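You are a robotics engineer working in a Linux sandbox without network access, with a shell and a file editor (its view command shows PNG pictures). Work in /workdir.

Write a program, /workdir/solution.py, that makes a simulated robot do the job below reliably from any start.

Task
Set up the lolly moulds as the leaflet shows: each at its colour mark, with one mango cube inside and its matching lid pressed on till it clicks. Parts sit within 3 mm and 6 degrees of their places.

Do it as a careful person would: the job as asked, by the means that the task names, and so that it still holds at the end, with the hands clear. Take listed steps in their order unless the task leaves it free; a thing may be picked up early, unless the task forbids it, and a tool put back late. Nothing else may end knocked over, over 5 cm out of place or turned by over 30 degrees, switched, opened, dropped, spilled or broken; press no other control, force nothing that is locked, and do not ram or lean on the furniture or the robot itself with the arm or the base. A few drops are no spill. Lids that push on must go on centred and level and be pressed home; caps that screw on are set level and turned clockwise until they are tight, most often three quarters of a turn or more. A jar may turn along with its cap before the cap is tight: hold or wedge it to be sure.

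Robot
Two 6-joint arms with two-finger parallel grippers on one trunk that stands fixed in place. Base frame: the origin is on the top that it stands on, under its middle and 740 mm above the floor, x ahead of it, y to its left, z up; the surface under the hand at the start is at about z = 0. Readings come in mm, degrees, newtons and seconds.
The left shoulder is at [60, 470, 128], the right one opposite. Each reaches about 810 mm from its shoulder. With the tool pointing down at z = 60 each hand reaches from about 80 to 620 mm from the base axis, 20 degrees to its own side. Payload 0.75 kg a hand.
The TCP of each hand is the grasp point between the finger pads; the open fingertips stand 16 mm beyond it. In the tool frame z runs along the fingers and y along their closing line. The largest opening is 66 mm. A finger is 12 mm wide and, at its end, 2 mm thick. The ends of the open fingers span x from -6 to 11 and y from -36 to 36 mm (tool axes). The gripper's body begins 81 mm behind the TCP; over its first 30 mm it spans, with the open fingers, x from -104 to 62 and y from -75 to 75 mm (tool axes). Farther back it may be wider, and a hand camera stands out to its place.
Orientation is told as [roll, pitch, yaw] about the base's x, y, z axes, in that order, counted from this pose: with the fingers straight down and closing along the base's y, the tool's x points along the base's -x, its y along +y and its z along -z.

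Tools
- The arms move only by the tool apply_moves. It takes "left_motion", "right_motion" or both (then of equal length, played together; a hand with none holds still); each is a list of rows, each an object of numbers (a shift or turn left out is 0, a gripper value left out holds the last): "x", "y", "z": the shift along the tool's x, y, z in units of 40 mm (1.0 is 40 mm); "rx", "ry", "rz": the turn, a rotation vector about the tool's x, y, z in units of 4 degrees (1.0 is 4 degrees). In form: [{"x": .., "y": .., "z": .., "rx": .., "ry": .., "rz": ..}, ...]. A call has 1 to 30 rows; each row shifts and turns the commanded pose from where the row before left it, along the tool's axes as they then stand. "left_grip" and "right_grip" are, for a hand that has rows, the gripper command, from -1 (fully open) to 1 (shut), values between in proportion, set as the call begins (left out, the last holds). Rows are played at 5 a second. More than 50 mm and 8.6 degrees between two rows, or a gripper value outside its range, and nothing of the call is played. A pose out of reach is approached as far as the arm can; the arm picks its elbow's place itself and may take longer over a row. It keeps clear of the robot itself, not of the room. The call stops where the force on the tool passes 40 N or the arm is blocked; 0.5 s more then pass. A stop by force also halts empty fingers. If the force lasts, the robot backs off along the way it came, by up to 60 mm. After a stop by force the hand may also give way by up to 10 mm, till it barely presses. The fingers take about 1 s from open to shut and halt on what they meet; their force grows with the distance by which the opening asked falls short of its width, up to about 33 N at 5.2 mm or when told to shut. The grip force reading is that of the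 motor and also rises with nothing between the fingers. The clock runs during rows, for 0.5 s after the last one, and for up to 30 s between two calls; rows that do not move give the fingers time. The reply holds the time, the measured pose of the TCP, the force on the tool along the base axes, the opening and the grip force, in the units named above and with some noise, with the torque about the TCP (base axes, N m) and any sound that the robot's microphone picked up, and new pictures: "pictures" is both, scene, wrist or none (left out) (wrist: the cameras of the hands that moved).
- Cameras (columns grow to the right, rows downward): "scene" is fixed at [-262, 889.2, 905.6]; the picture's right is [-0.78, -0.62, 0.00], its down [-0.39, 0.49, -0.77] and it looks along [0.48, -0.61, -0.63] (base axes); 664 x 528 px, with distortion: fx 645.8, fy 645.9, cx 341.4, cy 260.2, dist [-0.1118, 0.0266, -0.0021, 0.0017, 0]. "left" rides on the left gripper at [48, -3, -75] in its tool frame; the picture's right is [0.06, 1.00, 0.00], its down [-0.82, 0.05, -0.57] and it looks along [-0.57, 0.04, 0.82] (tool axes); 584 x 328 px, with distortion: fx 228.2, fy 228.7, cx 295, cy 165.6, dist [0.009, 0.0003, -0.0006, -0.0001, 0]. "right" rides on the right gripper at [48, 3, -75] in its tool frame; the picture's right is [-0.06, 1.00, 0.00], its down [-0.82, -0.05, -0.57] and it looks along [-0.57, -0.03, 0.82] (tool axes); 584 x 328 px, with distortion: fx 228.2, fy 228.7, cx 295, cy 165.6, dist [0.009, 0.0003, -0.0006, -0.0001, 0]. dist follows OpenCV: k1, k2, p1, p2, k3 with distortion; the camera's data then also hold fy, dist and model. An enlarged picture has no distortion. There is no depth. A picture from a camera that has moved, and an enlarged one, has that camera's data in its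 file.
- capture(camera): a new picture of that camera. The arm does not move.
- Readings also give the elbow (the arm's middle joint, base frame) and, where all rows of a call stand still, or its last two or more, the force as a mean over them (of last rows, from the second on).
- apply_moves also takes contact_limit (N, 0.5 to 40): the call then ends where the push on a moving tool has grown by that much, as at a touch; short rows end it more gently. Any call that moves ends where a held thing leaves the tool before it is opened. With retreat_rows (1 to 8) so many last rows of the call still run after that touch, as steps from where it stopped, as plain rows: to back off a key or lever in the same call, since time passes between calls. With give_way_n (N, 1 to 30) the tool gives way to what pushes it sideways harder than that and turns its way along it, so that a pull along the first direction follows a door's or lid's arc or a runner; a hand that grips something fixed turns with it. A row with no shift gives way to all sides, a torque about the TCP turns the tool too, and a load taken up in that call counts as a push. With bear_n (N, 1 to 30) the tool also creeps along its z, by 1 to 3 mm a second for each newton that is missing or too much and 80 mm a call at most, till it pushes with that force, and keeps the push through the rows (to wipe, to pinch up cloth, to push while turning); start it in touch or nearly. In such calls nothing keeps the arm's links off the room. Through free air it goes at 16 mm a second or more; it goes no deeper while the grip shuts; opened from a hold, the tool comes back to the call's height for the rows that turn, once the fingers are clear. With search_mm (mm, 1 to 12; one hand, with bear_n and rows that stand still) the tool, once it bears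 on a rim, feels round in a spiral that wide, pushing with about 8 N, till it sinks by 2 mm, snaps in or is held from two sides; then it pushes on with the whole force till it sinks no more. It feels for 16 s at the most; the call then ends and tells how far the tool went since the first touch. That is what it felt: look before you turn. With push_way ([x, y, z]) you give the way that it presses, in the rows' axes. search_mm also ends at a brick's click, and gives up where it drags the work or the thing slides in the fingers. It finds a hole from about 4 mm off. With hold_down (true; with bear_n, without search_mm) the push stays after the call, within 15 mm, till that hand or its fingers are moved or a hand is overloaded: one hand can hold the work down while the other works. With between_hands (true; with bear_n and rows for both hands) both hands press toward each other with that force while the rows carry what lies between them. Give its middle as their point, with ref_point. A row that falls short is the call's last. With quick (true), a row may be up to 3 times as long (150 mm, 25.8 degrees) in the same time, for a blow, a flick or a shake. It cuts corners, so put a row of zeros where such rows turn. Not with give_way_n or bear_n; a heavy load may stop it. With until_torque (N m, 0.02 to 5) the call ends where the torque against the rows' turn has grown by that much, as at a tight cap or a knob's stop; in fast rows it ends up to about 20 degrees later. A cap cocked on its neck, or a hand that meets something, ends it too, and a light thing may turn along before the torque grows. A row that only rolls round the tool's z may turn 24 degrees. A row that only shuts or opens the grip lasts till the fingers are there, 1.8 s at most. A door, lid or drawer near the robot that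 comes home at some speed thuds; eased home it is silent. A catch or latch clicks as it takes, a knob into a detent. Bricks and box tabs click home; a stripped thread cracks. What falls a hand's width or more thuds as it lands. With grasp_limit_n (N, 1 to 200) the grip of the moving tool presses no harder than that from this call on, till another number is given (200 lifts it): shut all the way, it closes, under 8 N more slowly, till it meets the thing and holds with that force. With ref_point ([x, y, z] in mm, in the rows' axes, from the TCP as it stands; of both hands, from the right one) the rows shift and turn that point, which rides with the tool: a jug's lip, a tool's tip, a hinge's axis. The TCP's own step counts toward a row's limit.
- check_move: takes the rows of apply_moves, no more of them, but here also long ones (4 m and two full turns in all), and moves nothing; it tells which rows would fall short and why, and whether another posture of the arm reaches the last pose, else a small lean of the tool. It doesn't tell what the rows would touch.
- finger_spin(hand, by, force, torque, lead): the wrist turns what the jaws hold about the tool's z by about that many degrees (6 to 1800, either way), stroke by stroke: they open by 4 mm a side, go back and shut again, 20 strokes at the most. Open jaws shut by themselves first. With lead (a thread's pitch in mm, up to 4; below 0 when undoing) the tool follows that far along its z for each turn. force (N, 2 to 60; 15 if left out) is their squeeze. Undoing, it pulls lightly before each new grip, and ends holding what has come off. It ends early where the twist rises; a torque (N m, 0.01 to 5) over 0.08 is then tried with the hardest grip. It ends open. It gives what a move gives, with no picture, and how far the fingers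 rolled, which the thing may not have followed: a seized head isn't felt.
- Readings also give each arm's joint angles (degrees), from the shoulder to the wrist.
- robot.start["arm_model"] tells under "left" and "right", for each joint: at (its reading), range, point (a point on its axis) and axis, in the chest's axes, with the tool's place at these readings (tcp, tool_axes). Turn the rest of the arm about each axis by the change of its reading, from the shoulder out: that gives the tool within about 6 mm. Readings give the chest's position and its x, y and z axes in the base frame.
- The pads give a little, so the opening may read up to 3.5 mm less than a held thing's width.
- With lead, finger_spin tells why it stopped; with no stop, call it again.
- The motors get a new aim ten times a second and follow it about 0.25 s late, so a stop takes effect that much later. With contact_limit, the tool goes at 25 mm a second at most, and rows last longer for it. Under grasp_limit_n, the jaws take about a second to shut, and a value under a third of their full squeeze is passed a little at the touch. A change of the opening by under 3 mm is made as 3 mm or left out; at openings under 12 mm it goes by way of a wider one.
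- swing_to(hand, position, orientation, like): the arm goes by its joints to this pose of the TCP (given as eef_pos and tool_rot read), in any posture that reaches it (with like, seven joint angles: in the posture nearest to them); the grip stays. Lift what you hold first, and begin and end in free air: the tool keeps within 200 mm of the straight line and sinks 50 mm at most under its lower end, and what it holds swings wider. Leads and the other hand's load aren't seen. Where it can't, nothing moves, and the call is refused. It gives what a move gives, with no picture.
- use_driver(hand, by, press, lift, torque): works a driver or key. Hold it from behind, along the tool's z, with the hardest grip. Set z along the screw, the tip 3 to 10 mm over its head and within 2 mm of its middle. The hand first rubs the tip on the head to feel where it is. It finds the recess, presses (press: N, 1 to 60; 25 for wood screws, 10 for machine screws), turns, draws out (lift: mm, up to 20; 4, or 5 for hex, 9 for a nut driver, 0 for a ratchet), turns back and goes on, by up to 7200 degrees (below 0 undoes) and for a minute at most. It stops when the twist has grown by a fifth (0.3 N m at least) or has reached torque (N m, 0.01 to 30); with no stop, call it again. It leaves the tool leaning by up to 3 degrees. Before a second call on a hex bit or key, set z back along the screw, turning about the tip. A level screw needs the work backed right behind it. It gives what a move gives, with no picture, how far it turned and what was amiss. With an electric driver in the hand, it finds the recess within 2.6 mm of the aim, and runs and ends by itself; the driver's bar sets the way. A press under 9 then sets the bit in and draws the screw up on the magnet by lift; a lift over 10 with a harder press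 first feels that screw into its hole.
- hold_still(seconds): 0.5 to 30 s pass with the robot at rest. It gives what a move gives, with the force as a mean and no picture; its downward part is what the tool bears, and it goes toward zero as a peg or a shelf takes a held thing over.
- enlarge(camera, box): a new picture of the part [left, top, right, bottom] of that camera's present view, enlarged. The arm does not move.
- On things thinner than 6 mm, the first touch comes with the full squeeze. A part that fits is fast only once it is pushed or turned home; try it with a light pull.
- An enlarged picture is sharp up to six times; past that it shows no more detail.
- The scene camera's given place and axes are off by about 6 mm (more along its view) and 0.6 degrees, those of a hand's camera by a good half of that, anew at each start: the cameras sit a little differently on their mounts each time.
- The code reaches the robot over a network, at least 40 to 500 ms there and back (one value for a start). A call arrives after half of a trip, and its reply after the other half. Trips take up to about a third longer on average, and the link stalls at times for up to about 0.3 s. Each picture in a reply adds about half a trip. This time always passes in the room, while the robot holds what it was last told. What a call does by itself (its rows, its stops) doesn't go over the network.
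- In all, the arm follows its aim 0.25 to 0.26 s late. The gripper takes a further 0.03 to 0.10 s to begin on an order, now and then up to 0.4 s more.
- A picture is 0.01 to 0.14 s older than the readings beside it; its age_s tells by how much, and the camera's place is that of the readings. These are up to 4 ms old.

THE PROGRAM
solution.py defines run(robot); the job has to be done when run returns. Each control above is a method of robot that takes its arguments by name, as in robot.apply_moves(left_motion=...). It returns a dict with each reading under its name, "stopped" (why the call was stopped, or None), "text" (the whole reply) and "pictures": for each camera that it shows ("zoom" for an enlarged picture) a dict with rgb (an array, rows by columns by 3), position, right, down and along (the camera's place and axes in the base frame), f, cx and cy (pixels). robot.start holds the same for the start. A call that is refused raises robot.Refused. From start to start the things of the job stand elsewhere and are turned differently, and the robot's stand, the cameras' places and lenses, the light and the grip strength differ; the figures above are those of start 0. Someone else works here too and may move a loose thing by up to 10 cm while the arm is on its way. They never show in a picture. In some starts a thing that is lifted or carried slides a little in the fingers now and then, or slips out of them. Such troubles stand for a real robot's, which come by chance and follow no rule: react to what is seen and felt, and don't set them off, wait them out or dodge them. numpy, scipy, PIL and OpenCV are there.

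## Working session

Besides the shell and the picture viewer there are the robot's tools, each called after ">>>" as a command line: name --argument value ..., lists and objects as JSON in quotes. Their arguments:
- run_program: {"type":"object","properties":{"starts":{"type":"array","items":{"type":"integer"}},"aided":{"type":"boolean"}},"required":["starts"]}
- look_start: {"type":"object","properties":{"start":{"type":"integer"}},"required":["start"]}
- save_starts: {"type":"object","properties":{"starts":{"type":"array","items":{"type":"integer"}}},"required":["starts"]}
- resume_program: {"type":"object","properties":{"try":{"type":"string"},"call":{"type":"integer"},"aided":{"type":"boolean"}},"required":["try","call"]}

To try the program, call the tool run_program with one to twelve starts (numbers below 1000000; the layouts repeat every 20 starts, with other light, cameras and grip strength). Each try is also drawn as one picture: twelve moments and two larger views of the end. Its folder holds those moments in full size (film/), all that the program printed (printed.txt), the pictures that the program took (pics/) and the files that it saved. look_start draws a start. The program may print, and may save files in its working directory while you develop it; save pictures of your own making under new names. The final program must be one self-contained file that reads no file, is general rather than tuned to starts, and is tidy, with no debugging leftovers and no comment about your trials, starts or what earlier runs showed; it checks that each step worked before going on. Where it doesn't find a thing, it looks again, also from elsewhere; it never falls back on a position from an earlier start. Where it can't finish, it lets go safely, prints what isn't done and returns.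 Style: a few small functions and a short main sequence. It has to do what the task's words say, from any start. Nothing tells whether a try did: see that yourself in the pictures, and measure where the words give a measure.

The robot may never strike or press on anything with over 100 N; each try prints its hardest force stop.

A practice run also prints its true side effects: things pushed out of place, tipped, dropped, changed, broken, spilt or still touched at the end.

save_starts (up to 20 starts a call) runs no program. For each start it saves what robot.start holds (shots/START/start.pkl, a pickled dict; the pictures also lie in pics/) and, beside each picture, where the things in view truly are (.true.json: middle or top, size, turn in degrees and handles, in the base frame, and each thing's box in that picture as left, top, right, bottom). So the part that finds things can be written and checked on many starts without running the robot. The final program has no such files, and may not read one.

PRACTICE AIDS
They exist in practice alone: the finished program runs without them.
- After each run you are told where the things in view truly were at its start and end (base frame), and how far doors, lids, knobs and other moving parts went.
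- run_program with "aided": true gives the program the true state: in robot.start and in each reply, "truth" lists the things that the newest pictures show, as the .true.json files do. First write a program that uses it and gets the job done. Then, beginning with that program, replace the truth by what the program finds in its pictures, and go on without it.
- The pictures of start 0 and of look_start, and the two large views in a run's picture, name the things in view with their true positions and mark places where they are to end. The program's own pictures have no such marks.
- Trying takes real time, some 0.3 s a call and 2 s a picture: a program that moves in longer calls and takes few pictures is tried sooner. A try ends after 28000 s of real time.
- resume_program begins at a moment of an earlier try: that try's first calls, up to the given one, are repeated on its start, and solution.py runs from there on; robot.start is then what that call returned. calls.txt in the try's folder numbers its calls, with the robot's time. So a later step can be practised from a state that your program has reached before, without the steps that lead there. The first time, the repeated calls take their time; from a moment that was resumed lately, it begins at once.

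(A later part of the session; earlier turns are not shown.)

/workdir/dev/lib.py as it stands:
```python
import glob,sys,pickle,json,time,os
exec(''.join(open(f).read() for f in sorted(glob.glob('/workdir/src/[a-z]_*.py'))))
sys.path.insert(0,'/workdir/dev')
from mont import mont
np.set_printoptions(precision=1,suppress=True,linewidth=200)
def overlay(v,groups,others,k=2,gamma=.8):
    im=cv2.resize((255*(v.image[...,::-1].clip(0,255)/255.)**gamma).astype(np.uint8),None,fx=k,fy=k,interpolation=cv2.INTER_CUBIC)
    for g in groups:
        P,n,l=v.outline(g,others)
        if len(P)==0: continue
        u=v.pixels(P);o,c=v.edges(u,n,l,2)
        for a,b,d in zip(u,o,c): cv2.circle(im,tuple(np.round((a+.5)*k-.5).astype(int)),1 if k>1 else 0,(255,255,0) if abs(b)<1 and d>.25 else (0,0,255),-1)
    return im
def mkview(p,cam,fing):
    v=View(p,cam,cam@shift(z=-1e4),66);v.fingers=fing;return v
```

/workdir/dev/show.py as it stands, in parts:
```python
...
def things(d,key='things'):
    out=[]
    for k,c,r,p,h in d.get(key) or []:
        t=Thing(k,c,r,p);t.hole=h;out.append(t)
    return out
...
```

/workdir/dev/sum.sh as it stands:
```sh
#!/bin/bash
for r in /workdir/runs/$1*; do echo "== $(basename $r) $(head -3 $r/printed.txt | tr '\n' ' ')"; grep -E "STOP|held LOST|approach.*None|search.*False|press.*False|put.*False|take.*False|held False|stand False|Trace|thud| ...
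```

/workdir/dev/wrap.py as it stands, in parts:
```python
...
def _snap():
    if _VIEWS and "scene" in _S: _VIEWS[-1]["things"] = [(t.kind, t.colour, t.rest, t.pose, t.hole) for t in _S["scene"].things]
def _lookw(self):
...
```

>>> run_program --starts '[21,38,32,35,34,20,22,27,37,33,31,39]' --aided true

```text
start 21: the program crashed; ended at 1343 s after 829 calls; force stops 0; side effects: none; picture: runs/014_start21/film.png
truly, at the start (base frame, mm): lolly stand middle [352.0, 3.0, 26.0], turned 162.0 degrees; lolly mould middle [383.0, 330.0, 45.0], turned -90.0 degrees; mango cube middle [250.0, 385.0, 17.0], turned -90.0 degrees; lolly mould middle [468.0, 330.0, 45.0], turned -90.0 degrees; mango cube middle [292.0, 385.0, 17.0], turned -90.0 degrees; lolly mould middle [383.0, 250.0, 45.0], turned -90.0 degrees; mango cube middle [250.0, 330.0, 17.0], turned -90.0 degrees; lolly mould middle [468.0, 250.0, 45.0], turned -90.0 degrees; mango cube middle [292.0, 330.0, 17.0], turned -90.0 degrees; lolly mould middle [383.0, 410.0, 45.0], turned -90.0 degrees; mango cube middle [250.0, 275.0, 17.0], turned -90.0 degrees; lolly mould middle [468.0, 410.0, 45.0], turned -90.0 degrees; mango cube middle [292.0, 275.0, 17.0], turned -90.0 degrees; stick lid middle [412.0, -204.0, 55.0], turned -88.0 degrees; stick lid middle [322.0, -207.0, 55.0], turned -88.0 degrees; stick lid middle [418.0, -364.0, 55.0], turned -88.0 degrees
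truly, at the end (base frame, mm): lolly stand middle [352.0, 3.0, 26.0], turned 162.0 degrees; lolly mould middle [429.0, 13.0, 48.0], turned 15.0 degrees; lolly mould middle [408.0, -52.0, 48.0], turned -138.0 degrees; lolly mould middle [363.0, 36.0, 48.0], turned -69.0 degrees; lolly mould middle [341.0, -29.0, 48.0], turned -124.0 degrees; lolly mould middle [275.0, -8.0, 48.0], turned -121.0 degrees; mango cube middle [273.0, -10.0, 20.0], turned -152.0 degrees; lolly mould middle [297.0, 58.0, 48.0], turned -105.0 degrees; stick lid middle [408.0, -52.0, 89.0], turned 162.0 degrees; stick lid middle [429.0, 13.0, 89.0], turned -19.0 degrees; stick lid middle [341.0, -29.0, 89.0], turned 162.0 degrees; stick lid middle [363.0, 36.0, 89.0], turned -18.0 degrees; stick lid middle [275.0, -8.0, 89.0], turned 161.0 degrees; stick lid middle [297.0, 58.0, 89.0], turned 162.0 degrees; napkin middle [351.0, 657.0, 18.0], its own corners [[315.0, 611.0, 1.0], [266.0, 679.0, 15.0], [380.0, 758.0, 1.0], [467.0, 547.0, 1.0]], 32% lying open; fruit dish middle [271.0, 330.0, 10.0], turned -90.0 degrees
Traceback (most recent call last):
  File "solution.py", line 1050, in run
    _snap(); _pk.dump(dict(fixed=1, views=_VIEWS, errors={n: _S[n].errors for n in ("left", "right")}), open("views.pkl", "wb"))
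             ~~~~~~~~^^^^^^^^^^^^^^^^^^^^^^^^^^^^^^^^^^^^^^^^^^^^^^^^^^^^^^^^^^^^^^^^^^^^^^^^^^^^^^^^^^^^^^^^^^^^^^^^^^^^^^^^^^^
_pickle.PicklingError: Can't pickle <class '<run_path>.Hole'>: import of module '<run_path>' failed

start 38: the program crashed; ended at 1423 s after 919 calls; force stops 0; side effects: none; picture: runs/014_start38/film.png
truly, at the start (base frame, mm): lolly stand middle [325.0, -12.0, 26.0], turned 143.0 degrees; lolly mould middle [371.0, 338.0, 45.0], turned -85.0 degrees; mango cube middle [234.0, 381.0, 17.0], turned -85.0 degrees; lolly mould middle [455.0, 346.0, 45.0], turned -85.0 degrees; mango cube middle [275.0, 384.0, 17.0], turned -85.0 degrees; lolly mould middle [378.0, 258.0, 45.0], turned -85.0 degrees; mango cube middle [239.0, 326.0, 17.0], turned -85.0 degrees; lolly mould middle [462.0, 266.0, 45.0], turned -85.0 degrees; mango cube middle [280.0, 330.0, 17.0], turned -85.0 degrees; lolly mould middle [363.0, 418.0, 45.0], turned -85.0 degrees; mango cube middle [244.0, 271.0, 17.0], turned -85.0 degrees; lolly mould middle [448.0, 425.0, 45.0], turned -85.0 degrees; mango cube middle [285.0, 275.0, 17.0], turned -85.0 degrees; stick lid middle [412.0, -216.0, 55.0], turned -90.0 degrees; stick lid middle [322.0, -217.0, 55.0], turned -90.0 degrees; stick lid middle [412.0, -376.0, 55.0], turned -90.0 degrees
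truly, at the end (base frame, mm): lolly stand middle [325.0, -12.0, 26.0], turned 143.0 degrees; lolly mould middle [402.0, -26.0, 48.0], turned -95.0 degrees; lolly mould middle [358.0, -82.0, 48.0], turned -150.0 degrees; lolly mould middle [347.0, 16.0, 48.0], turned -9.0 degrees; lolly mould middle [302.0, -39.0, 48.0], turned -132.0 degrees; mango cube middle [302.0, -40.0, 19.0], turned 77.0 degrees; lolly mould middle [291.0, 60.0, 48.0], turned -115.0 degrees; stick lid middle [358.0, -82.0, 89.0], turned 142.0 degrees; stick lid middle [402.0, -26.0, 89.0], turned -37.0 degrees; stick lid middle [347.0, 16.0, 89.0], turned -37.0 degrees; stick lid middle [302.0, -39.0, 89.0], turned -39.0 degrees; stick lid middle [248.0, 4.0, 89.0], turned -38.0 degrees; stick lid middle [291.0, 60.0, 89.0], turned -38.0 degrees; napkin middle [351.0, 657.0, 18.0], its own corners [[315.0, 611.0, 1.0], [265.0, 679.0, 15.0], [380.0, 758.0, 1.0], [467.0, 548.0, 1.0]], 32% lying open; fruit dish middle [259.0, 328.0, 10.0], turned -85.0 degrees; lolly mould tray middle [351.0, 336.0, 8.0], turned -85.0 degrees
Traceback (most recent call last):
  File "solution.py", line 1050, in run
    _snap(); _pk.dump(dict(fixed=1, views=_VIEWS, errors={n: _S[n].errors for n in ("left", "right")}), open("views.pkl", "wb"))
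             ~~~~~~~~^^^^^^^^^^^^^^^^^^^^^^^^^^^^^^^^^^^^^^^^^^^^^^^^^^^^^^^^^^^^^^^^^^^^^^^^^^^^^^^^^^^^^^^^^^^^^^^^^^^^^^^^^^^
_pickle.PicklingError: Can't pickle <class '<run_path>.Hole'>: import of module '<run_path>' failed

start 32: the program crashed; ended at 1319 s after 840 calls; force stops 0; side effects: none; picture: runs/014_start32/film.png
truly, at the start (base frame, mm): lolly stand middle [381.0, 7.0, 26.0], turned 17.0 degrees; lolly mould middle [378.0, 344.0, 45.0], turned -88.0 degrees; mango cube middle [244.0, 395.0, 17.0], turned -88.0 degrees; lolly mould middle [463.0, 347.0, 45.0], turned -88.0 degrees; mango cube middle [286.0, 396.0, 17.0], turned -88.0 degrees; lolly mould middle [381.0, 264.0, 45.0], turned -88.0 degrees; mango cube middle [246.0, 340.0, 17.0], turned -88.0 degrees; lolly mould middle [465.0, 267.0, 45.0], turned -88.0 degrees; mango cube middle [288.0, 341.0, 17.0], turned -88.0 degrees; lolly mould middle [376.0, 424.0, 45.0], turned -88.0 degrees; mango cube middle [247.0, 285.0, 17.0], turned -88.0 degrees; lolly mould middle [461.0, 427.0, 45.0], turned -88.0 degrees; mango cube middle [289.0, 286.0, 17.0], turned -88.0 degrees; stick lid middle [400.0, -209.0, 55.0], turned -93.0 degrees; stick lid middle [310.0, -205.0, 55.0], turned -93.0 degrees; stick lid middle [392.0, -369.0, 55.0], turned -93.0 degrees
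truly, at the end (base frame, mm): lolly stand middle [381.0, 6.0, 26.0], turned 17.0 degrees; lolly mould middle [305.0, 19.0, 48.0], turned -111.0 degrees; lolly mould middle [323.0, -48.0, 48.0], turned -149.0 degrees; lolly mould middle [370.0, 39.0, 48.0], turned -40.0 degrees; mango cube middle [441.0, 62.0, 19.0], turned 81.0 degrees; lolly mould middle [391.0, -28.0, 48.0], turned -116.0 degrees; mango cube middle [323.0, -51.0, 20.0], turned -152.0 degrees; lolly mould middle [439.0, 60.0, 48.0], turned -124.0 degrees; mango cube middle [310.0, 20.0, 21.0], turned 43.0 degrees; lolly mould middle [459.0, -6.0, 48.0], turned -130.0 degrees; stick lid middle [323.0, -48.0, 89.0], turned -164.0 degrees; stick lid middle [305.0, 19.0, 89.0], turned -164.0 degrees; stick lid middle [391.0, -28.0, 89.0], turned -163.0 degrees; stick lid middle [370.0, 39.0, 89.0], turned 18.0 degrees; stick lid middle [439.0, 60.0, 89.0], turned -163.0 degrees; stick lid middle [459.0, -6.0, 89.0], turned -163.0 degrees
Traceback (most recent call last):
  File "solution.py", line 1050, in run
    _snap(); _pk.dump(dict(fixed=1, views=_VIEWS, errors={n: _S[n].errors for n in ("left", "right")}), open("views.pkl", "wb"))
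             ~~~~~~~~^^^^^^^^^^^^^^^^^^^^^^^^^^^^^^^^^^^^^^^^^^^^^^^^^^^^^^^^^^^^^^^^^^^^^^^^^^^^^^^^^^^^^^^^^^^^^^^^^^^^^^^^^^^
_pickle.PicklingError: Can't pickle <class '<run_path>.Hole'>: import of module '<run_path>' failed

start 35: the program crashed; ended at 2134 s after 1310 calls; force stops 0; side effects: none; picture: runs/014_start35/film.png
truly, at the start (base frame, mm): lolly stand middle [412.0, -20.0, 26.0], turned 96.0 degrees; lolly mould middle [383.0, 280.0, 45.0], turned -90.0 degrees; mango cube middle [250.0, 335.0, 17.0], turned -90.0 degrees; lolly mould middle [468.0, 280.0, 45.0], turned -90.0 degrees; mango cube middle [292.0, 335.0, 17.0], turned -90.0 degrees; lolly mould middle [383.0, 200.0, 45.0], turned -90.0 degrees; mango cube middle [250.0, 280.0, 17.0], turned -90.0 degrees; lolly mould middle [477.0, 210.0, 45.0], turned -99.0 degrees; mango cube middle [292.0, 280.0, 17.0], turned -90.0 degrees; lolly mould middle [383.0, 360.0, 45.0], turned -90.0 degrees; mango cube middle [250.0, 225.0, 17.0], turned -90.0 degrees; lolly mould middle [468.0, 360.0, 45.0], turned -90.0 degrees; mango cube middle [292.0, 225.0, 17.0], turned -90.0 degrees; stick lid middle [405.0, -241.0, 55.0], turned -82.0 degrees; stick lid middle [316.0, -254.0, 55.0], turned -82.0 degrees; stick lid middle [427.0, -400.0, 55.0], turned -82.0 degrees
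truly, at the end (base frame, mm): lolly stand middle [412.0, -20.0, 26.0], turned 96.0 degrees; lolly mould middle [454.0, -87.0, 48.0], turned -136.0 degrees; lolly mould middle [385.0, -94.0, 48.0], turned -83.0 degrees; mango cube middle [454.0, -84.0, 20.0], turned -105.0 degrees; lolly mould middle [378.0, -23.0, 48.0], turned 72.0 degrees; mango cube middle [380.0, -23.0, 20.0], turned -112.0 degrees; lolly mould middle [447.0, -16.0, 48.0], turned -125.0 degrees; lolly mould middle [440.0, 53.0, 48.0], turned -132.0 degrees; lolly mould middle [371.0, 46.0, 48.0], turned -99.0 degrees; stick lid middle [385.0, -94.0, 89.0], turned -84.0 degrees; stick lid middle [454.0, -87.0, 89.0], turned -85.0 degrees; stick lid middle [378.0, -23.0, 89.0], turned -85.0 degrees; stick lid middle [447.0, -16.0, 89.0], turned 96.0 degrees; stick lid middle [371.0, 46.0, 89.0], turned -83.0 degrees; stick lid middle [440.0, 53.0, 89.0], turned -84.0 degrees; napkin middle [351.0, 607.0, 18.0], its own corners [[315.0, 561.0, 1.0], [265.0, 629.0, 15.0], [380.0, 708.0, 1.0], [467.0, 498.0, 1.0]], 32% lying open
Traceback (most recent call last):
  File "solution.py", line 1050, in run
    _snap(); _pk.dump(dict(fixed=1, views=_VIEWS, errors={n: _S[n].errors for n in ("left", "right")}), open("views.pkl", "wb"))
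             ~~~~~~~~^^^^^^^^^^^^^^^^^^^^^^^^^^^^^^^^^^^^^^^^^^^^^^^^^^^^^^^^^^^^^^^^^^^^^^^^^^^^^^^^^^^^^^^^^^^^^^^^^^^^^^^^^^^
_pickle.PicklingError: Can't pickle <class '<run_path>.Hole'>: import of module '<run_path>' failed

start 34: the program crashed; ended at 1361 s after 842 calls; force stops 0; side effects: none; picture: runs/014_start34/film.png
truly, at the start (base frame, mm): lolly stand middle [390.0, 37.0, 26.0], turned -95.0 degrees; lolly mould middle [383.0, 330.0, 45.0], turned -90.0 degrees; mango cube middle [250.0, 385.0, 17.0], turned -90.0 degrees; lolly mould middle [468.0, 330.0, 45.0], turned -90.0 degrees; mango cube middle [292.0, 385.0, 17.0], turned -90.0 degrees; lolly mould middle [383.0, 250.0, 45.0], turned -90.0 degrees; mango cube middle [250.0, 330.0, 17.0], turned -90.0 degrees; lolly mould middle [468.0, 250.0, 45.0], turned -90.0 degrees; mango cube middle [292.0, 330.0, 17.0], turned -90.0 degrees; lolly mould middle [383.0, 410.0, 45.0], turned -90.0 degrees; mango cube middle [250.0, 275.0, 17.0], turned -90.0 degrees; lolly mould middle [468.0, 410.0, 45.0], turned -90.0 degrees; mango cube middle [292.0, 275.0, 17.0], turned -90.0 degrees; stick lid middle [415.0, -217.0, 55.0], turned -96.0 degrees; stick lid middle [325.0, -208.0, 55.0], turned -96.0 degrees; stick lid middle [399.0, -376.0, 55.0], turned -96.0 degrees
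truly, at the end (base frame, mm): lolly stand middle [390.0, 37.0, 26.0], turned -94.0 degrees; lolly mould middle [361.0, 110.0, 48.0], turned -100.0 degrees; lolly mould middle [426.0, 33.0, 48.0], turned -103.0 degrees; lolly mould middle [355.0, 40.0, 48.0], turned -106.0 degrees; mango cube middle [425.0, 35.0, 20.0], turned 15.0 degrees; mango cube middle [358.0, 107.0, 20.0], turned -54.0 degrees; lolly mould middle [420.0, -36.0, 48.0], turned -128.0 degrees; stick lid middle [431.0, 104.0, 89.0], turned -95.0 degrees; stick lid middle [350.0, -31.0, 89.0], turned -95.0 degrees; stick lid middle [420.0, -36.0, 89.0], turned -95.0 degrees; napkin middle [351.0, 657.0, 18.0], its own corners [[315.0, 611.0, 1.0], [265.0, 679.0, 15.0], [380.0, 758.0, 1.0], [467.0, 548.0, 1.0]], 32% lying open; fruit dish middle [271.0, 330.0, 10.0], turned -90.0 degrees; lolly mould tray middle [363.0, 330.0, 8.0], turned -90.0 degrees; lolly lid tray middle [362.0, -292.0, 25.0], turned -96.0 degrees
Traceback (most recent call last):
  File "solution.py", line 1050, in run
    _snap(); _pk.dump(dict(fixed=1, views=_VIEWS, errors={n: _S[n].errors for n in ("left", "right")}), open("views.pkl", "wb"))
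             ~~~~~~~~^^^^^^^^^^^^^^^^^^^^^^^^^^^^^^^^^^^^^^^^^^^^^^^^^^^^^^^^^^^^^^^^^^^^^^^^^^^^^^^^^^^^^^^^^^^^^^^^^^^^^^^^^^^
_pickle.PicklingError: Can't pickle <class '<run_path>.Hole'>: import of module '<run_path>' failed

start 20: the program crashed; ended at 1603 s after 938 calls; force stops 0; side effects: none; picture: runs/014_start20/film.png
truly, at the start (base frame, mm): lolly stand middle [348.0, 37.0, 26.0], turned -126.0 degrees; lolly mould middle [383.0, 330.0, 45.0], turned -90.0 degrees; mango cube middle [250.0, 385.0, 17.0], turned -90.0 degrees; lolly mould middle [468.0, 330.0, 45.0], turned -90.0 degrees; mango cube middle [292.0, 385.0, 17.0], turned -90.0 degrees; lolly mould middle [383.0, 250.0, 45.0], turned -90.0 degrees; mango cube middle [250.0, 330.0, 17.0], turned -90.0 degrees; lolly mould middle [467.0, 236.0, 45.0], turned 91.0 degrees; mango cube middle [292.0, 330.0, 17.0], turned -90.0 degrees; lolly mould middle [383.0, 410.0, 45.0], turned -90.0 degrees; mango cube middle [250.0, 275.0, 17.0], turned -90.0 degrees; lolly mould middle [468.0, 410.0, 45.0], turned -90.0 degrees; mango cube middle [292.0, 275.0, 17.0], turned -90.0 degrees; stick lid middle [377.0, -195.0, 55.0], turned -73.0 degrees; stick lid middle [290.0, -221.0, 55.0], turned -73.0 degrees; stick lid middle [423.0, -348.0, 55.0], turned -73.0 degrees
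truly, at the end (base frame, mm): lolly stand middle [349.0, 38.0, 26.0], turned -125.0 degrees; lolly mould middle [417.0, 77.0, 48.0], turned -154.0 degrees; mango cube middle [378.0, 18.0, 20.0], turned 109.0 degrees; lolly mould middle [360.0, 117.0, 48.0], turned -126.0 degrees; mango cube middle [334.0, -43.0, 20.0], turned -48.0 degrees; lolly mould middle [319.0, 59.0, 48.0], turned -137.0 degrees; mango cube middle [281.0, -1.0, 20.0], turned -151.0 degrees; lolly mould middle [377.0, 19.0, 48.0], turned 42.0 degrees; lolly mould middle [336.0, -39.0, 48.0], turned -149.0 degrees; lolly mould middle [280.0, 0.0, 48.0], turned -124.0 degrees; stick lid middle [360.0, 117.0, 89.0], turned 55.0 degrees; stick lid middle [417.0, 77.0, 89.0], turned -125.0 degrees; stick lid middle [377.0, 19.0, 89.0], turned -123.0 degrees; stick lid middle [319.0, 59.0, 89.0], turned -124.0 degrees; stick lid middle [336.0, -39.0, 89.0], turned -124.0 degrees; stick lid middle [280.0, 0.0, 89.0], turned -124.0 degrees
Traceback (most recent call last):
  File "solution.py", line 1050, in run
    _snap(); _pk.dump(dict(fixed=1, views=_VIEWS, errors={n: _S[n].errors for n in ("left", "right")}), open("views.pkl", "wb"))
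             ~~~~~~~~^^^^^^^^^^^^^^^^^^^^^^^^^^^^^^^^^^^^^^^^^^^^^^^^^^^^^^^^^^^^^^^^^^^^^^^^^^^^^^^^^^^^^^^^^^^^^^^^^^^^^^^^^^^
_pickle.PicklingError: Can't pickle <class '<run_path>.Hole'>: import of module '<run_path>' failed

start 22: the program crashed; ended at 1563 s after 787 calls; force stops 0; side effects: none; picture: runs/014_start22/film.png
truly, at the start (base frame, mm): lolly stand middle [354.0, 0.0, 26.0], turned 14.0 degrees; lolly mould middle [372.0, 295.0, 45.0], turned -91.0 degrees; mango cube middle [241.0, 353.0, 17.0], turned -91.0 degrees; lolly mould middle [457.0, 293.0, 45.0], turned -91.0 degrees; mango cube middle [283.0, 352.0, 17.0], turned -91.0 degrees; lolly mould middle [370.0, 215.0, 45.0], turned -91.0 degrees; mango cube middle [240.0, 298.0, 17.0], turned -91.0 degrees; lolly mould middle [561.0, 245.0, 41.0], turned 37.0 degrees; mango cube middle [282.0, 297.0, 17.0], turned -91.0 degrees; lolly mould middle [374.0, 375.0, 45.0], turned -91.0 degrees; mango cube middle [238.0, 243.0, 17.0], turned -91.0 degrees; lolly mould middle [459.0, 373.0, 45.0], turned -91.0 degrees; mango cube middle [280.0, 242.0, 17.0], turned -91.0 degrees; stick lid middle [408.0, -250.0, 55.0], turned -90.0 degrees; stick lid middle [318.0, -250.0, 55.0], turned -90.0 degrees; stick lid middle [408.0, -410.0, 55.0], turned -90.0 degrees
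truly, at the end (base frame, mm): lolly stand middle [354.0, 0.0, 26.0], turned 14.0 degrees; lolly mould middle [277.0, 15.0, 48.0], turned -110.0 degrees; lolly mould middle [295.0, -51.0, 48.0], turned -144.0 degrees; lolly mould middle [364.0, -33.0, 48.0], turned 101.0 degrees; lolly mould middle [346.0, 33.0, 48.0], turned -127.0 degrees; lolly mould middle [413.0, 52.0, 48.0], turned -120.0 degrees; lolly mould middle [431.0, -16.0, 48.0], turned -123.0 degrees; stick lid middle [295.0, -51.0, 89.0], turned -165.0 degrees; stick lid middle [277.0, 15.0, 89.0], turned 15.0 degrees; stick lid middle [346.0, 33.0, 89.0], turned -165.0 degrees; stick lid middle [364.0, -33.0, 89.0], turned 15.0 degrees; stick lid middle [413.0, 52.0, 89.0], turned -165.0 degrees; stick lid middle [431.0, -16.0, 89.0], turned -166.0 degrees; napkin middle [351.0, 607.0, 18.0], its own corners [[315.0, 561.0, 1.0], [266.0, 629.0, 15.0], [380.0, 708.0, 1.0], [467.0, 497.0, 1.0]], 32% lying open; fruit dish middle [260.0, 298.0, 10.0], turned -91.0 degrees; lolly lid tray middle [363.0, -330.0, 25.0], turned -90.0 degrees
Traceback (most recent call last):
  File "solution.py", line 1050, in run
    _snap(); _pk.dump(dict(fixed=1, views=_VIEWS, errors={n: _S[n].errors for n in ("left", "right")}), open("views.pkl", "wb"))
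             ~~~~~~~~^^^^^^^^^^^^^^^^^^^^^^^^^^^^^^^^^^^^^^^^^^^^^^^^^^^^^^^^^^^^^^^^^^^^^^^^^^^^^^^^^^^^^^^^^^^^^^^^^^^^^^^^^^^
_pickle.PicklingError: Can't pickle <class '<run_path>.Hole'>: import of module '<run_path>' failed

start 27: the program crashed; ended at 1345 s after 763 calls; force stops 1, the hardest at 40 N; side effects: none; picture: runs/014_start27/film.png
truly, at the start (base frame, mm): lolly stand middle [357.0, -18.0, 26.0], turned -5.0 degrees; lolly mould middle [381.0, 297.0, 45.0], turned -90.0 degrees; mango cube middle [248.0, 351.0, 17.0], turned -90.0 degrees; lolly mould middle [466.0, 297.0, 45.0], turned -90.0 degrees; mango cube middle [290.0, 351.0, 17.0], turned -90.0 degrees; lolly mould middle [381.0, 217.0, 45.0], turned -90.0 degrees; mango cube middle [249.0, 296.0, 17.0], turned -90.0 degrees; lolly mould middle [466.0, 217.0, 45.0], turned -90.0 degrees; mango cube middle [291.0, 296.0, 17.0], turned -90.0 degrees; lolly mould middle [381.0, 377.0, 45.0], turned -90.0 degrees; mango cube middle [249.0, 241.0, 17.0], turned -90.0 degrees; lolly mould middle [466.0, 377.0, 45.0], turned -90.0 degrees; mango cube middle [291.0, 241.0, 17.0], turned -90.0 degrees; stick lid middle [417.0, -260.0, 55.0], turned -90.0 degrees; stick lid middle [327.0, -260.0, 55.0], turned -90.0 degrees; stick lid middle [416.0, -420.0, 55.0], turned -90.0 degrees
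truly, at the end (base frame, mm): lolly stand middle [357.0, -18.0, 26.0], turned -5.0 degrees; lolly mould middle [291.0, 23.0, 48.0], turned -71.0 degrees; mango cube middle [356.0, -51.0, 19.0], turned 57.0 degrees; lolly mould middle [286.0, -46.0, 48.0], turned -113.0 degrees; lolly mould middle [360.0, 17.0, 48.0], turned -93.0 degrees; lolly mould middle [354.0, -52.0, 48.0], turned -144.0 degrees; lolly mould middle [430.0, 11.0, 48.0], turned -127.0 degrees; mango cube middle [291.0, 22.0, 20.0], turned -39.0 degrees; lolly mould middle [425.0, -58.0, 48.0], turned -131.0 degrees; stick lid middle [286.0, -46.0, 89.0], turned 175.0 degrees; stick lid middle [291.0, 23.0, 89.0], turned -8.0 degrees; stick lid middle [354.0, -52.0, 89.0], turned 175.0 degrees; stick lid middle [360.0, 17.0, 89.0], turned -5.0 degrees; stick lid middle [430.0, 11.0, 89.0], turned 175.0 degrees; stick lid middle [425.0, -58.0, 89.0], turned 174.0 degrees; napkin middle [351.0, 607.0, 18.0], its own corners [[315.0, 561.0, 1.0], [265.0, 629.0, 15.0], [380.0, 708.0, 1.0], [467.0, 498.0, 1.0]], 32% lying open
Traceback (most recent call last):
  File "solution.py", line 1050, in run
    _snap(); _pk.dump(dict(fixed=1, views=_VIEWS, errors={n: _S[n].errors for n in ("left", "right")}), open("views.pkl", "wb"))
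             ~~~~~~~~^^^^^^^^^^^^^^^^^^^^^^^^^^^^^^^^^^^^^^^^^^^^^^^^^^^^^^^^^^^^^^^^^^^^^^^^^^^^^^^^^^^^^^^^^^^^^^^^^^^^^^^^^^^
_pickle.PicklingError: Can't pickle <class '<run_path>.Hole'>: import of module '<run_path>' failed

start 37: the program crashed; ended at 1519 s after 976 calls; force stops 3, the hardest at 40 N; side effects: none; picture: runs/014_start37/film.png
truly, at the start (base frame, mm): lolly stand middle [394.0, -58.0, 26.0], turned -79.0 degrees; lolly mould middle [371.0, 228.0, 45.0], turned -90.0 degrees; mango cube middle [238.0, 282.0, 17.0], turned -90.0 degrees; lolly mould middle [456.0, 228.0, 45.0], turned -90.0 degrees; mango cube middle [280.0, 282.0, 17.0], turned -90.0 degrees; lolly mould middle [372.0, 148.0, 45.0], turned -90.0 degrees; mango cube middle [239.0, 227.0, 17.0], turned -90.0 degrees; lolly mould middle [490.0, 123.0, 45.0], turned 107.0 degrees; mango cube middle [281.0, 227.0, 17.0], turned -90.0 degrees; lolly mould middle [371.0, 308.0, 45.0], turned -90.0 degrees; mango cube middle [239.0, 172.0, 17.0], turned -90.0 degrees; lolly mould middle [456.0, 308.0, 45.0], turned -90.0 degrees; mango cube middle [281.0, 172.0, 17.0], turned -90.0 degrees; stick lid middle [397.0, -293.0, 55.0], turned -85.0 degrees; stick lid middle [308.0, -301.0, 55.0], turned -85.0 degrees; stick lid middle [411.0, -453.0, 55.0], turned -85.0 degrees
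truly, at the end (base frame, mm): lolly stand middle [393.0, -59.0, 26.0], turned -79.0 degrees; lolly mould middle [346.0, 2.0, 48.0], turned -82.0 degrees; lolly mould middle [414.0, 15.0, 48.0], turned -112.0 degrees; lolly mould middle [358.0, -67.0, 48.0], turned -81.0 degrees; mango cube middle [360.0, -71.0, 20.0], turned 138.0 degrees; lolly mould middle [428.0, -53.0, 48.0], turned 91.0 degrees; lolly mould middle [440.0, -122.0, 48.0], turned -11.0 degrees; mango cube middle [417.0, 14.0, 20.0], turned -34.0 degrees; lolly mould middle [372.0, -136.0, 48.0], turned -112.0 degrees; mango cube middle [342.0, 1.0, 20.0], turned 95.0 degrees; stick lid middle [346.0, 2.0, 89.0], turned -79.0 degrees; stick lid middle [414.0, 15.0, 89.0], turned 102.0 degrees; stick lid middle [358.0, -67.0, 89.0], turned 100.0 degrees; stick lid middle [428.0, -53.0, 89.0], turned -79.0 degrees; stick lid middle [440.0, -122.0, 89.0], turned 101.0 degrees; stick lid middle [372.0, -136.0, 89.0], turned -79.0 degrees
Traceback (most recent call last):
  File "solution.py", line 1050, in run
    _snap(); _pk.dump(dict(fixed=1, views=_VIEWS, errors={n: _S[n].errors for n in ("left", "right")}), open("views.pkl", "wb"))
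             ~~~~~~~~^^^^^^^^^^^^^^^^^^^^^^^^^^^^^^^^^^^^^^^^^^^^^^^^^^^^^^^^^^^^^^^^^^^^^^^^^^^^^^^^^^^^^^^^^^^^^^^^^^^^^^^^^^^
_pickle.PicklingError: Can't pickle <class '<run_path>.Hole'>: import of module '<run_path>' failed

start 33: the program crashed; ended at 2570 s after 1684 calls; force stops 0; side effects: none; picture: runs/014_start33/film.png
truly, at the start (base frame, mm): lolly stand middle [280.0, -102.0, 26.0], turned 133.0 degrees; lolly mould middle [351.0, 217.0, 45.0], turned -73.0 degrees; mango cube middle [200.0, 285.0, 17.0], turned -90.0 degrees; lolly mould middle [418.0, 230.0, 45.0], turned -90.0 degrees; mango cube middle [242.0, 285.0, 17.0], turned -90.0 degrees; lolly mould middle [333.0, 150.0, 45.0], turned -90.0 degrees; mango cube middle [200.0, 230.0, 17.0], turned -90.0 degrees; lolly mould middle [407.0, 143.0, 45.0], turned 163.0 degrees; mango cube middle [242.0, 230.0, 17.0], turned -90.0 degrees; lolly mould middle [333.0, 310.0, 45.0], turned -90.0 degrees; mango cube middle [200.0, 175.0, 17.0], turned -90.0 degrees; mango cube middle [242.0, 175.0, 17.0], turned -90.0 degrees; stick lid middle [341.0, -317.0, 55.0], turned -88.0 degrees; stick lid middle [251.0, -320.0, 55.0], turned -88.0 degrees; stick lid middle [347.0, -477.0, 55.0], turned -88.0 degrees; stick lid middle [257.0, -480.0, 55.0], turned -88.0 degrees
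truly, at the end (base frame, mm): lolly stand middle [279.0, -103.0, 26.0], turned 133.0 degrees; lolly mould middle [302.0, -177.0, 48.0], turned -126.0 degrees; lolly mould middle [352.0, -129.0, 48.0], turned -157.0 degrees; lolly mould middle [255.0, -126.0, 48.0], turned -126.0 degrees; lolly mould middle [305.0, -78.0, 48.0], turned 137.0 degrees; lolly mould middle [257.0, -27.0, 48.0], turned 109.0 degrees; mango cube middle [258.0, -27.0, 19.0], turned 126.0 degrees; lolly mould middle [205.0, -76.0, 48.0], turned -135.0 degrees; mango cube middle [204.0, -74.0, 20.0], turned -135.0 degrees; stick lid middle [302.0, -177.0, 89.0], turned 133.0 degrees; stick lid middle [352.0, -129.0, 89.0], turned 133.0 degrees; stick lid middle [255.0, -126.0, 90.0], turned -34.0 degrees; stick lid middle [305.0, -78.0, 89.0], turned 134.0 degrees; stick lid middle [257.0, -27.0, 90.0], turned -40.0 degrees; stick lid middle [205.0, -76.0, 89.0], turned -46.0 degrees; napkin middle [301.0, 557.0, 18.0], its own corners [[265.0, 511.0, 1.0], [216.0, 579.0, 15.0], [330.0, 658.0, 1.0], [417.0, 447.0, 1.0]], 32% lying open
Not done: the lids at these marks, and the steps after them: orange, purple.
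Traceback (most recent call last):
  File "solution.py", line 1050, in run
    _snap(); _pk.dump(dict(fixed=1, views=_VIEWS, errors={n: _S[n].errors for n in ("left", "right")}), open("views.pkl", "wb"))
             ~~~~~~~~^^^^^^^^^^^^^^^^^^^^^^^^^^^^^^^^^^^^^^^^^^^^^^^^^^^^^^^^^^^^^^^^^^^^^^^^^^^^^^^^^^^^^^^^^^^^^^^^^^^^^^^^^^^
_pickle.PicklingError: Can't pickle <class '<run_path>.Hole'>: import of module '<run_path>' failed

start 31: the program crashed; ended at 1355 s after 826 calls; force stops 0; side effects: none; picture: runs/014_start31/film.png
truly, at the start (base frame, mm): lolly stand middle [378.0, -102.0, 26.0], turned -169.0 degrees; lolly mould middle [371.0, 194.0, 45.0], turned -86.0 degrees; mango cube middle [235.0, 239.0, 17.0], turned -86.0 degrees; lolly mould middle [455.0, 200.0, 45.0], turned -86.0 degrees; mango cube middle [277.0, 242.0, 17.0], turned -86.0 degrees; lolly mould middle [376.0, 114.0, 45.0], turned -86.0 degrees; mango cube middle [238.0, 184.0, 17.0], turned -86.0 degrees; lolly mould middle [449.0, 105.0, 45.0], turned 173.0 degrees; mango cube middle [280.0, 187.0, 17.0], turned -86.0 degrees; lolly mould middle [365.0, 274.0, 45.0], turned -86.0 degrees; mango cube middle [242.0, 129.0, 17.0], turned -86.0 degrees; lolly mould middle [450.0, 279.0, 45.0], turned -86.0 degrees; mango cube middle [284.0, 132.0, 17.0], turned -86.0 degrees; stick lid middle [422.0, -349.0, 55.0], turned -93.0 degrees; stick lid middle [332.0, -345.0, 55.0], turned -93.0 degrees; stick lid middle [414.0, -509.0, 55.0], turned -93.0 degrees
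truly, at the end (base frame, mm): lolly stand middle [378.0, -102.0, 26.0], turned -169.0 degrees; lolly mould middle [454.0, -124.0, 48.0], turned -174.0 degrees; mango cube middle [301.0, -83.0, 19.0], turned -27.0 degrees; lolly mould middle [441.0, -55.0, 48.0], turned -100.0 degrees; mango cube middle [372.0, -69.0, 20.0], turned -131.0 degrees; lolly mould middle [386.0, -137.0, 48.0], turned -105.0 degrees; lolly mould middle [373.0, -68.0, 48.0], turned 160.0 degrees; mango cube middle [311.0, -152.0, 20.0], turned 94.0 degrees; lolly mould middle [302.0, -81.0, 48.0], turned -97.0 degrees; lolly mould middle [315.0, -151.0, 48.0], turned -79.0 degrees; stick lid middle [454.0, -124.0, 89.0], turned -170.0 degrees; stick lid middle [441.0, -55.0, 89.0], turned -170.0 degrees; stick lid middle [373.0, -68.0, 89.0], turned 10.0 degrees; stick lid middle [386.0, -137.0, 89.0], turned 11.0 degrees; stick lid middle [315.0, -151.0, 89.0], turned -170.0 degrees; stick lid middle [302.0, -81.0, 89.0], turned -170.0 degrees
Traceback (most recent call last):
  File "solution.py", line 1050, in run
    _snap(); _pk.dump(dict(fixed=1, views=_VIEWS, errors={n: _S[n].errors for n in ("left", "right")}), open("views.pkl", "wb"))
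             ~~~~~~~~^^^^^^^^^^^^^^^^^^^^^^^^^^^^^^^^^^^^^^^^^^^^^^^^^^^^^^^^^^^^^^^^^^^^^^^^^^^^^^^^^^^^^^^^^^^^^^^^^^^^^^^^^^^
_pickle.PicklingError: Can't pickle <class '<run_path>.Hole'>: import of module '<run_path>' failed

start 39: the program crashed; ended at 991 s after 500 calls; force stops 0; side effects: lolly mango broken; lolly mould is still touched; picture: runs/014_start39/film.png
truly, at the start (base frame, mm): lolly stand middle [273.0, -72.0, 26.0], turned -57.0 degrees; lolly mould middle [333.0, 230.0, 45.0], turned -90.0 degrees; lolly mould middle [418.0, 230.0, 45.0], turned -90.0 degrees; mango cube middle [242.0, 285.0, 17.0], turned -90.0 degrees; lolly mould middle [333.0, 150.0, 45.0], turned -90.0 degrees; lolly mould middle [439.0, 130.0, 45.0], turned 64.0 degrees; mango cube middle [242.0, 230.0, 17.0], turned -90.0 degrees; lolly mould middle [333.0, 310.0, 45.0], turned -90.0 degrees; lolly mould middle [418.0, 310.0, 45.0], turned -90.0 degrees; mango cube middle [242.0, 175.0, 17.0], turned -90.0 degrees; stick lid middle [351.0, -286.0, 55.0], turned -82.0 degrees; stick lid middle [262.0, -298.0, 55.0], turned -82.0 degrees; stick lid middle [372.0, -444.0, 55.0], turned -82.0 degrees; stick lid middle [283.0, -456.0, 55.0], turned -82.0 degrees; stick lid middle [362.0, -365.0, 55.0], turned -82.0 degrees; stick lid middle [272.0, -377.0, 55.0], turned -82.0 degrees
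truly, at the end (base frame, mm): lolly stand middle [272.0, -71.0, 26.0], turned -57.0 degrees; lolly mould middle [217.0, 519.0, 178.0], turned -56.0 degrees; lolly mould middle [265.0, 8.0, 48.0], turned 164.0 degrees; lolly mould middle [302.0, -53.0, 48.0], turned -149.0 degrees; lolly mould middle [242.0, -89.0, 48.0], turned 30.0 degrees; lolly mould middle [341.0, -110.0, 48.0], turned -139.0 degrees; mango cube middle [209.0, 165.0, 15.0], turned -85.0 degrees; lolly mould middle [280.0, -149.0, 48.0], turned -144.0 degrees; mango cube middle [219.0, 518.0, 151.0], turned -99.0 degrees; stick lid middle [351.0, -286.0, 55.0], turned -82.0 degrees; stick lid middle [262.0, -298.0, 55.0], turned -82.0 degrees; stick lid middle [372.0, -444.0, 55.0], turned -82.0 degrees; stick lid middle [283.0, -456.0, 55.0], turned -82.0 degrees; stick lid middle [362.0, -365.0, 55.0], turned -82.0 degrees; stick lid middle [272.0, -377.0, 55.0], turned -82.0 degrees; napkin middle [301.0, 557.0, 18.0], its own corners [[265.0, 511.0, 1.0], [216.0, 579.0, 15.0], [330.0, 658.0, 1.0], [417.0, 447.0, 1.0]], 32% lying open
Not done: the cubes at these marks, and the steps after them: green.
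Traceback (most recent call last):
  File "solution.py", line 1050, in run
    _snap(); _pk.dump(dict(fixed=1, views=_VIEWS, errors={n: _S[n].errors for n in ("left", "right")}), open("views.pkl", "wb"))
             ~~~~~~~~^^^^^^^^^^^^^^^^^^^^^^^^^^^^^^^^^^^^^^^^^^^^^^^^^^^^^^^^^^^^^^^^^^^^^^^^^^^^^^^^^^^^^^^^^^^^^^^^^^^^^^^^^^^
_pickle.PicklingError: Can't pickle <class '<run_path>.Hole'>: import of module '<run_path>' failed
```

```bash
cd /workdir; sed -i 's/t.pose, t.hole) for t in _S/t.pose, t.hole and tuple(t.hole)) for t in _S/' dev/wrap.py; sed -i 's/t=Thing(k,c,r,p);t.hole=h;/t=Thing(k,c,r,p);t.hole=h and Hole(*(tuple(h)+(0,))[:4]);/' dev/show.py; dev/sum.sh 014 14 110 | cut -c1-130
```

```text
== 014_start20 Traceback (most recent call last):   File "<frozen runpy>", line 203, in _run_module_as_main   File "<frozen runpy>
[120] check (mould H70,35,p,0 False) -> True
[153] check (mould H0,35,o,0 False) -> True
[188] check (mould H-70,35,g,0 False) -> True
[221] check (mould H70,-35,p,0 False) -> True
[257] check (mould H0,-35,o,0 False) -> True
[290] check (mould H-70,-35,g,0 False) -> True
[320] check (cube H70,35,p,0 False) -> True
[351] check (cube H0,35,o,0 False) -> True
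[382] check (cube H-70,35,g,0 False) -> True
[410] check (cube H70,-35,p,0 False) -> True
[441] check (cube H0,-35,o,0 False) -> True
[473] check (cube H-70,-35,g,0 False) -> True
[497] put (right H-70,-35,g,0) -> False
[594] press (right ) -> False
== 014_start21 Traceback (most recent call last):   File "<frozen runpy>", line 203, in _run_module_as_main   File "<frozen runpy>
[117] check (mould H-70,35,g,0 False) -> True
[149] check (mould H-70,-35,g,0 False) -> True
[185] check (mould H0,35,o,0 False) -> True
[217] check (mould H0,-35,o,0 False) -> True
[242] put (left H70,35,p,0) -> False
[261] check (mould H70,35,p,0 False) -> True
[293] check (mould H70,-35,p,0 False) -> True
[323] check (cube H-70,35,g,0 False) -> True
[351] check (cube H-70,-35,g,0 False) -> True
[380] check (cube H0,35,o,0 False) -> True
[408] check (cube H0,-35,o,0 False) -> True
[437] check (cube H70,35,p,0 False) -> True
[465] check (cube H70,-35,p,0 False) -> True
[497] check (lid H70,35,g,125 False) -> True
== 014_start22 Traceback (most recent call last):   File "<frozen runpy>", line 203, in _run_module_as_main   File "<frozen runpy>
[123] check (mould H70,-35,p,0 False) -> True
[159] check (mould H0,-35,o,0 False) -> True
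[192] check (mould H-70,-35,g,0 False) -> True
[227] check (mould H70,35,p,0 False) -> True
[262] check (mould H0,35,o,0 False) -> True
[298] check (mould H-70,35,g,0 False) -> True
[328] check (cube H70,-35,p,0 False) -> True
[359] check (cube H0,-35,o,0 False) -> True
[387] check (cube H-70,-35,g,0 False) -> True
[415] check (cube H70,35,p,0 False) -> True
[445] check (cube H0,35,o,0 False) -> True
[476] check (cube H-70,35,g,0 False) -> True
[624] press (right ) -> False
[624] put (right H-70,35,g,0) -> False
== 014_start27 Traceback (most recent call last):   File "<frozen runpy>", line 203, in _run_module_as_main   File "<frozen runpy>
[114] check (mould H70,-35,p,0 False) -> True
[147] check (mould H0,-35,o,0 False) -> True
[180] check (mould H70,35,p,0 False) -> True
[212] check (mould H-70,-35,g,0 False) -> True
[246] check (mould H0,35,o,0 False) -> True
[279] check (mould H-70,35,g,0 False) -> True
[309] check (cube H70,-35,p,0 False) -> True
[340] check (cube H0,-35,o,0 False) -> True
[368] check (cube H70,35,p,0 False) -> True
[397] check (cube H-70,-35,g,0 False) -> True
[426] check (cube H0,35,o,0 False) -> True
[455] check (cube H-70,35,g,0 False) -> True
[481] put (right H70,35,p,0) -> False
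[535] press (right ) -> False
== 014_start31 Traceback (most recent call last):   File "<frozen runpy>", line 203, in _run_module_as_main   File "<frozen runpy>
[96] stand False [0. 0. 0.] -0.0
[96] stand False [0. 0. 0.] -0.0
[96] stand False [0. 0. 0.] -0.0
[101] put (left H-70,35,g,0) -> False
[107] put (left H-70,35,g,0) -> False
[113] put (left H-70,35,g,0) -> False
[119] put (left H-70,35,g,0) -> False
[133] check (mould H-70,35,g,0 False) -> False
[155] stand False [0. 0. 0.] 0.0
[155] stand False [0. 0. 0.] 0.0
[155] stand False [0. 0. 0.] 0.0
[160] put (left H-70,35,g,0) -> False
[166] put (left H-70,35,g,0) -> False
[172] put (left H-70,35,g,0) -> False
== 014_start32 Traceback (most recent call last):   File "<frozen runpy>", line 203, in _run_module_as_main   File "<frozen runpy>
[117] check (mould H70,-35,p,0 False) -> True
[150] check (mould H0,-35,o,0 False) -> True
[185] check (mould H-70,-35,g,0 False) -> True
[218] check (mould H70,35,p,0 False) -> True
[251] check (mould H0,35,o,0 False) -> True
[259] take (left gmould@[384. 346. 44.] ) -> False
[262] approach (mould H-70,35,g,0) -> None
[301] check (mould H-70,35,g,0 False) -> True
[334] check (cube H70,-35,p,0 False) -> True
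[363] check (cube H0,-35,o,0 False) -> True
[393] check (cube H-70,-35,g,0 False) -> True
[423] check (cube H70,35,p,0 False) -> True
[454] check (cube H0,35,o,0 False) -> True
[482] check (cube H-70,35,g,0 False) -> True
== 014_start33 Not done: the lids at these marks, and the steps after them: orange, purple. Traceback (most recent call last):   F
[127] check (mould H-70,35,g,0 False) -> True
[161] check (mould H-70,-35,g,0 False) -> True
[198] check (mould H0,35,o,0 False) -> True
[234] check (mould H0,-35,o,0 False) -> True
[268] check (mould H70,35,p,0 False) -> True
[302] check (mould H70,-35,p,0 False) -> True
[335] check (cube H-70,35,g,0 False) -> True
[356] put (left H-70,-35,g,0) -> False
[372] check (cube H-70,-35,g,0 False) -> True
[402] check (cube H0,35,o,0 False) -> True
[435] check (cube H0,-35,o,0 False) -> True
[463] check (cube H70,35,p,0 False) -> True
[493] check (cube H70,-35,p,0 False) -> True
[534] press (right ) -> False
== 014_start34 Traceback (most recent call last):   File "<frozen runpy>", line 203, in _run_module_as_main   File "<frozen runpy>
[142] check (mould H70,35,p,0 False) -> True
[180] check (mould H70,-35,p,0 False) -> True
[215] check (mould H0,35,o,0 False) -> True
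[219] approach (mould H0,-35,o,0) -> None
[257] check (mould H0,-35,o,0 False) -> True
[289] check (mould H-70,35,g,0 False) -> True
[324] check (mould H-70,-35,g,0 False) -> True
[356] check (cube H70,35,p,0 False) -> True
[385] check (cube H70,-35,p,0 False) -> True
[415] check (cube H0,35,o,0 False) -> True
[443] check (cube H0,-35,o,0 False) -> True
[471] check (cube H-70,35,g,0 False) -> True
[502] check (cube H-70,-35,g,0 False) -> True
[535] check (lid H70,-35,g,35 False) -> True
== 014_start35 Traceback (most recent call last):   File "<frozen runpy>", line 203, in _run_module_as_main   File "<frozen runpy>
[123] check (mould H-70,-35,g,0 False) -> True
[150] put (left H-70,35,g,0) -> False
[170] check (mould H-70,35,g,0 False) -> True
[203] check (mould H0,-35,o,0 False) -> False
[351] search mould looks 49 -> False
[371] take (left omould@[380. 199. 47.] ) -> False
[374] approach (mould H0,35,o,0) -> None
[416] check (mould H0,35,o,0 False) -> True
[449] check (mould H70,-35,p,0 False) -> True
[484] check (mould H70,35,p,0 False) -> True
[515] check (cube H-70,-35,g,0 False) -> True
[545] check (cube H-70,35,g,0 False) -> True
[575] check (cube H0,-35,o,0 False) -> True
[607] check (cube H0,35,o,0 False) -> True
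== 014_start37 Traceback (most recent call last):   File "<frozen runpy>", line 203, in _run_module_as_main   File "<frozen runpy>
[137] check (mould H70,35,p,0 False) -> True
[172] check (mould H70,-35,p,0 False) -> True
[207] check (mould H0,35,o,0 False) -> True
[241] check (mould H0,-35,o,0 False) -> True
[275] check (mould H-70,35,g,0 False) -> True
[310] check (mould H-70,-35,g,0 False) -> True
[340] check (cube H70,35,p,0 False) -> True
[372] check (cube H70,-35,p,0 False) -> True
[402] check (cube H0,35,o,0 False) -> True
[432] check (cube H0,-35,o,0 False) -> True
[463] check (cube H-70,35,g,0 False) -> True
[493] check (cube H-70,-35,g,0 False) -> True
[572] press (right ) -> False
[572] put (right H0,35,o,0) -> False
== 014_start38 Traceback (most recent call last):   File "<frozen runpy>", line 203, in _run_module_as_main   File "<frozen runpy>
[123] check (mould H-70,35,g,0 False) -> True
[156] check (mould H-70,-35,g,0 False) -> True
[190] check (mould H0,35,o,0 False) -> True
[222] check (mould H0,-35,o,0 False) -> True
[256] check (mould H70,35,p,0 False) -> True
[290] check (mould H70,-35,p,0 False) -> True
[321] check (cube H-70,35,g,0 False) -> True
[350] check (cube H-70,-35,g,0 False) -> True
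[378] check (cube H0,35,o,0 False) -> True
[408] check (cube H0,-35,o,0 False) -> True
[438] check (cube H70,35,p,0 False) -> True
[466] check (cube H70,-35,p,0 False) -> True
[500] check (lid H70,35,p,5 False) -> True
[572] check (lid H70,35,o,140 False) -> True
== 014_start39 Not done: the cubes at these marks, and the steps after them: green. Traceback (most recent call last):   File "<fr
[108] put (left H70,-35,p,0) -> False
[127] check (mould H70,-35,p,0 False) -> True
[161] check (mould H70,35,p,0 False) -> True
[197] check (mould H0,-35,o,0 False) -> True
[234] check (mould H0,35,o,0 False) -> True
[266] check (mould H-70,-35,g,0 False) -> True
[302] check (mould H-70,35,g,0 False) -> True
[333] check (cube H70,-35,p,0 False) -> True
[365] check (cube H70,35,p,0 False) -> True
[394] check (cube H0,-35,o,0 False) -> True
[426] check (cube H0,35,o,0 False) -> True
[454] check (cube H-70,-35,g,0 False) -> True
[457] approach (cube H-70,35,g,0) -> None
[463] approach (cube H-70,35,g,0) -> None
```

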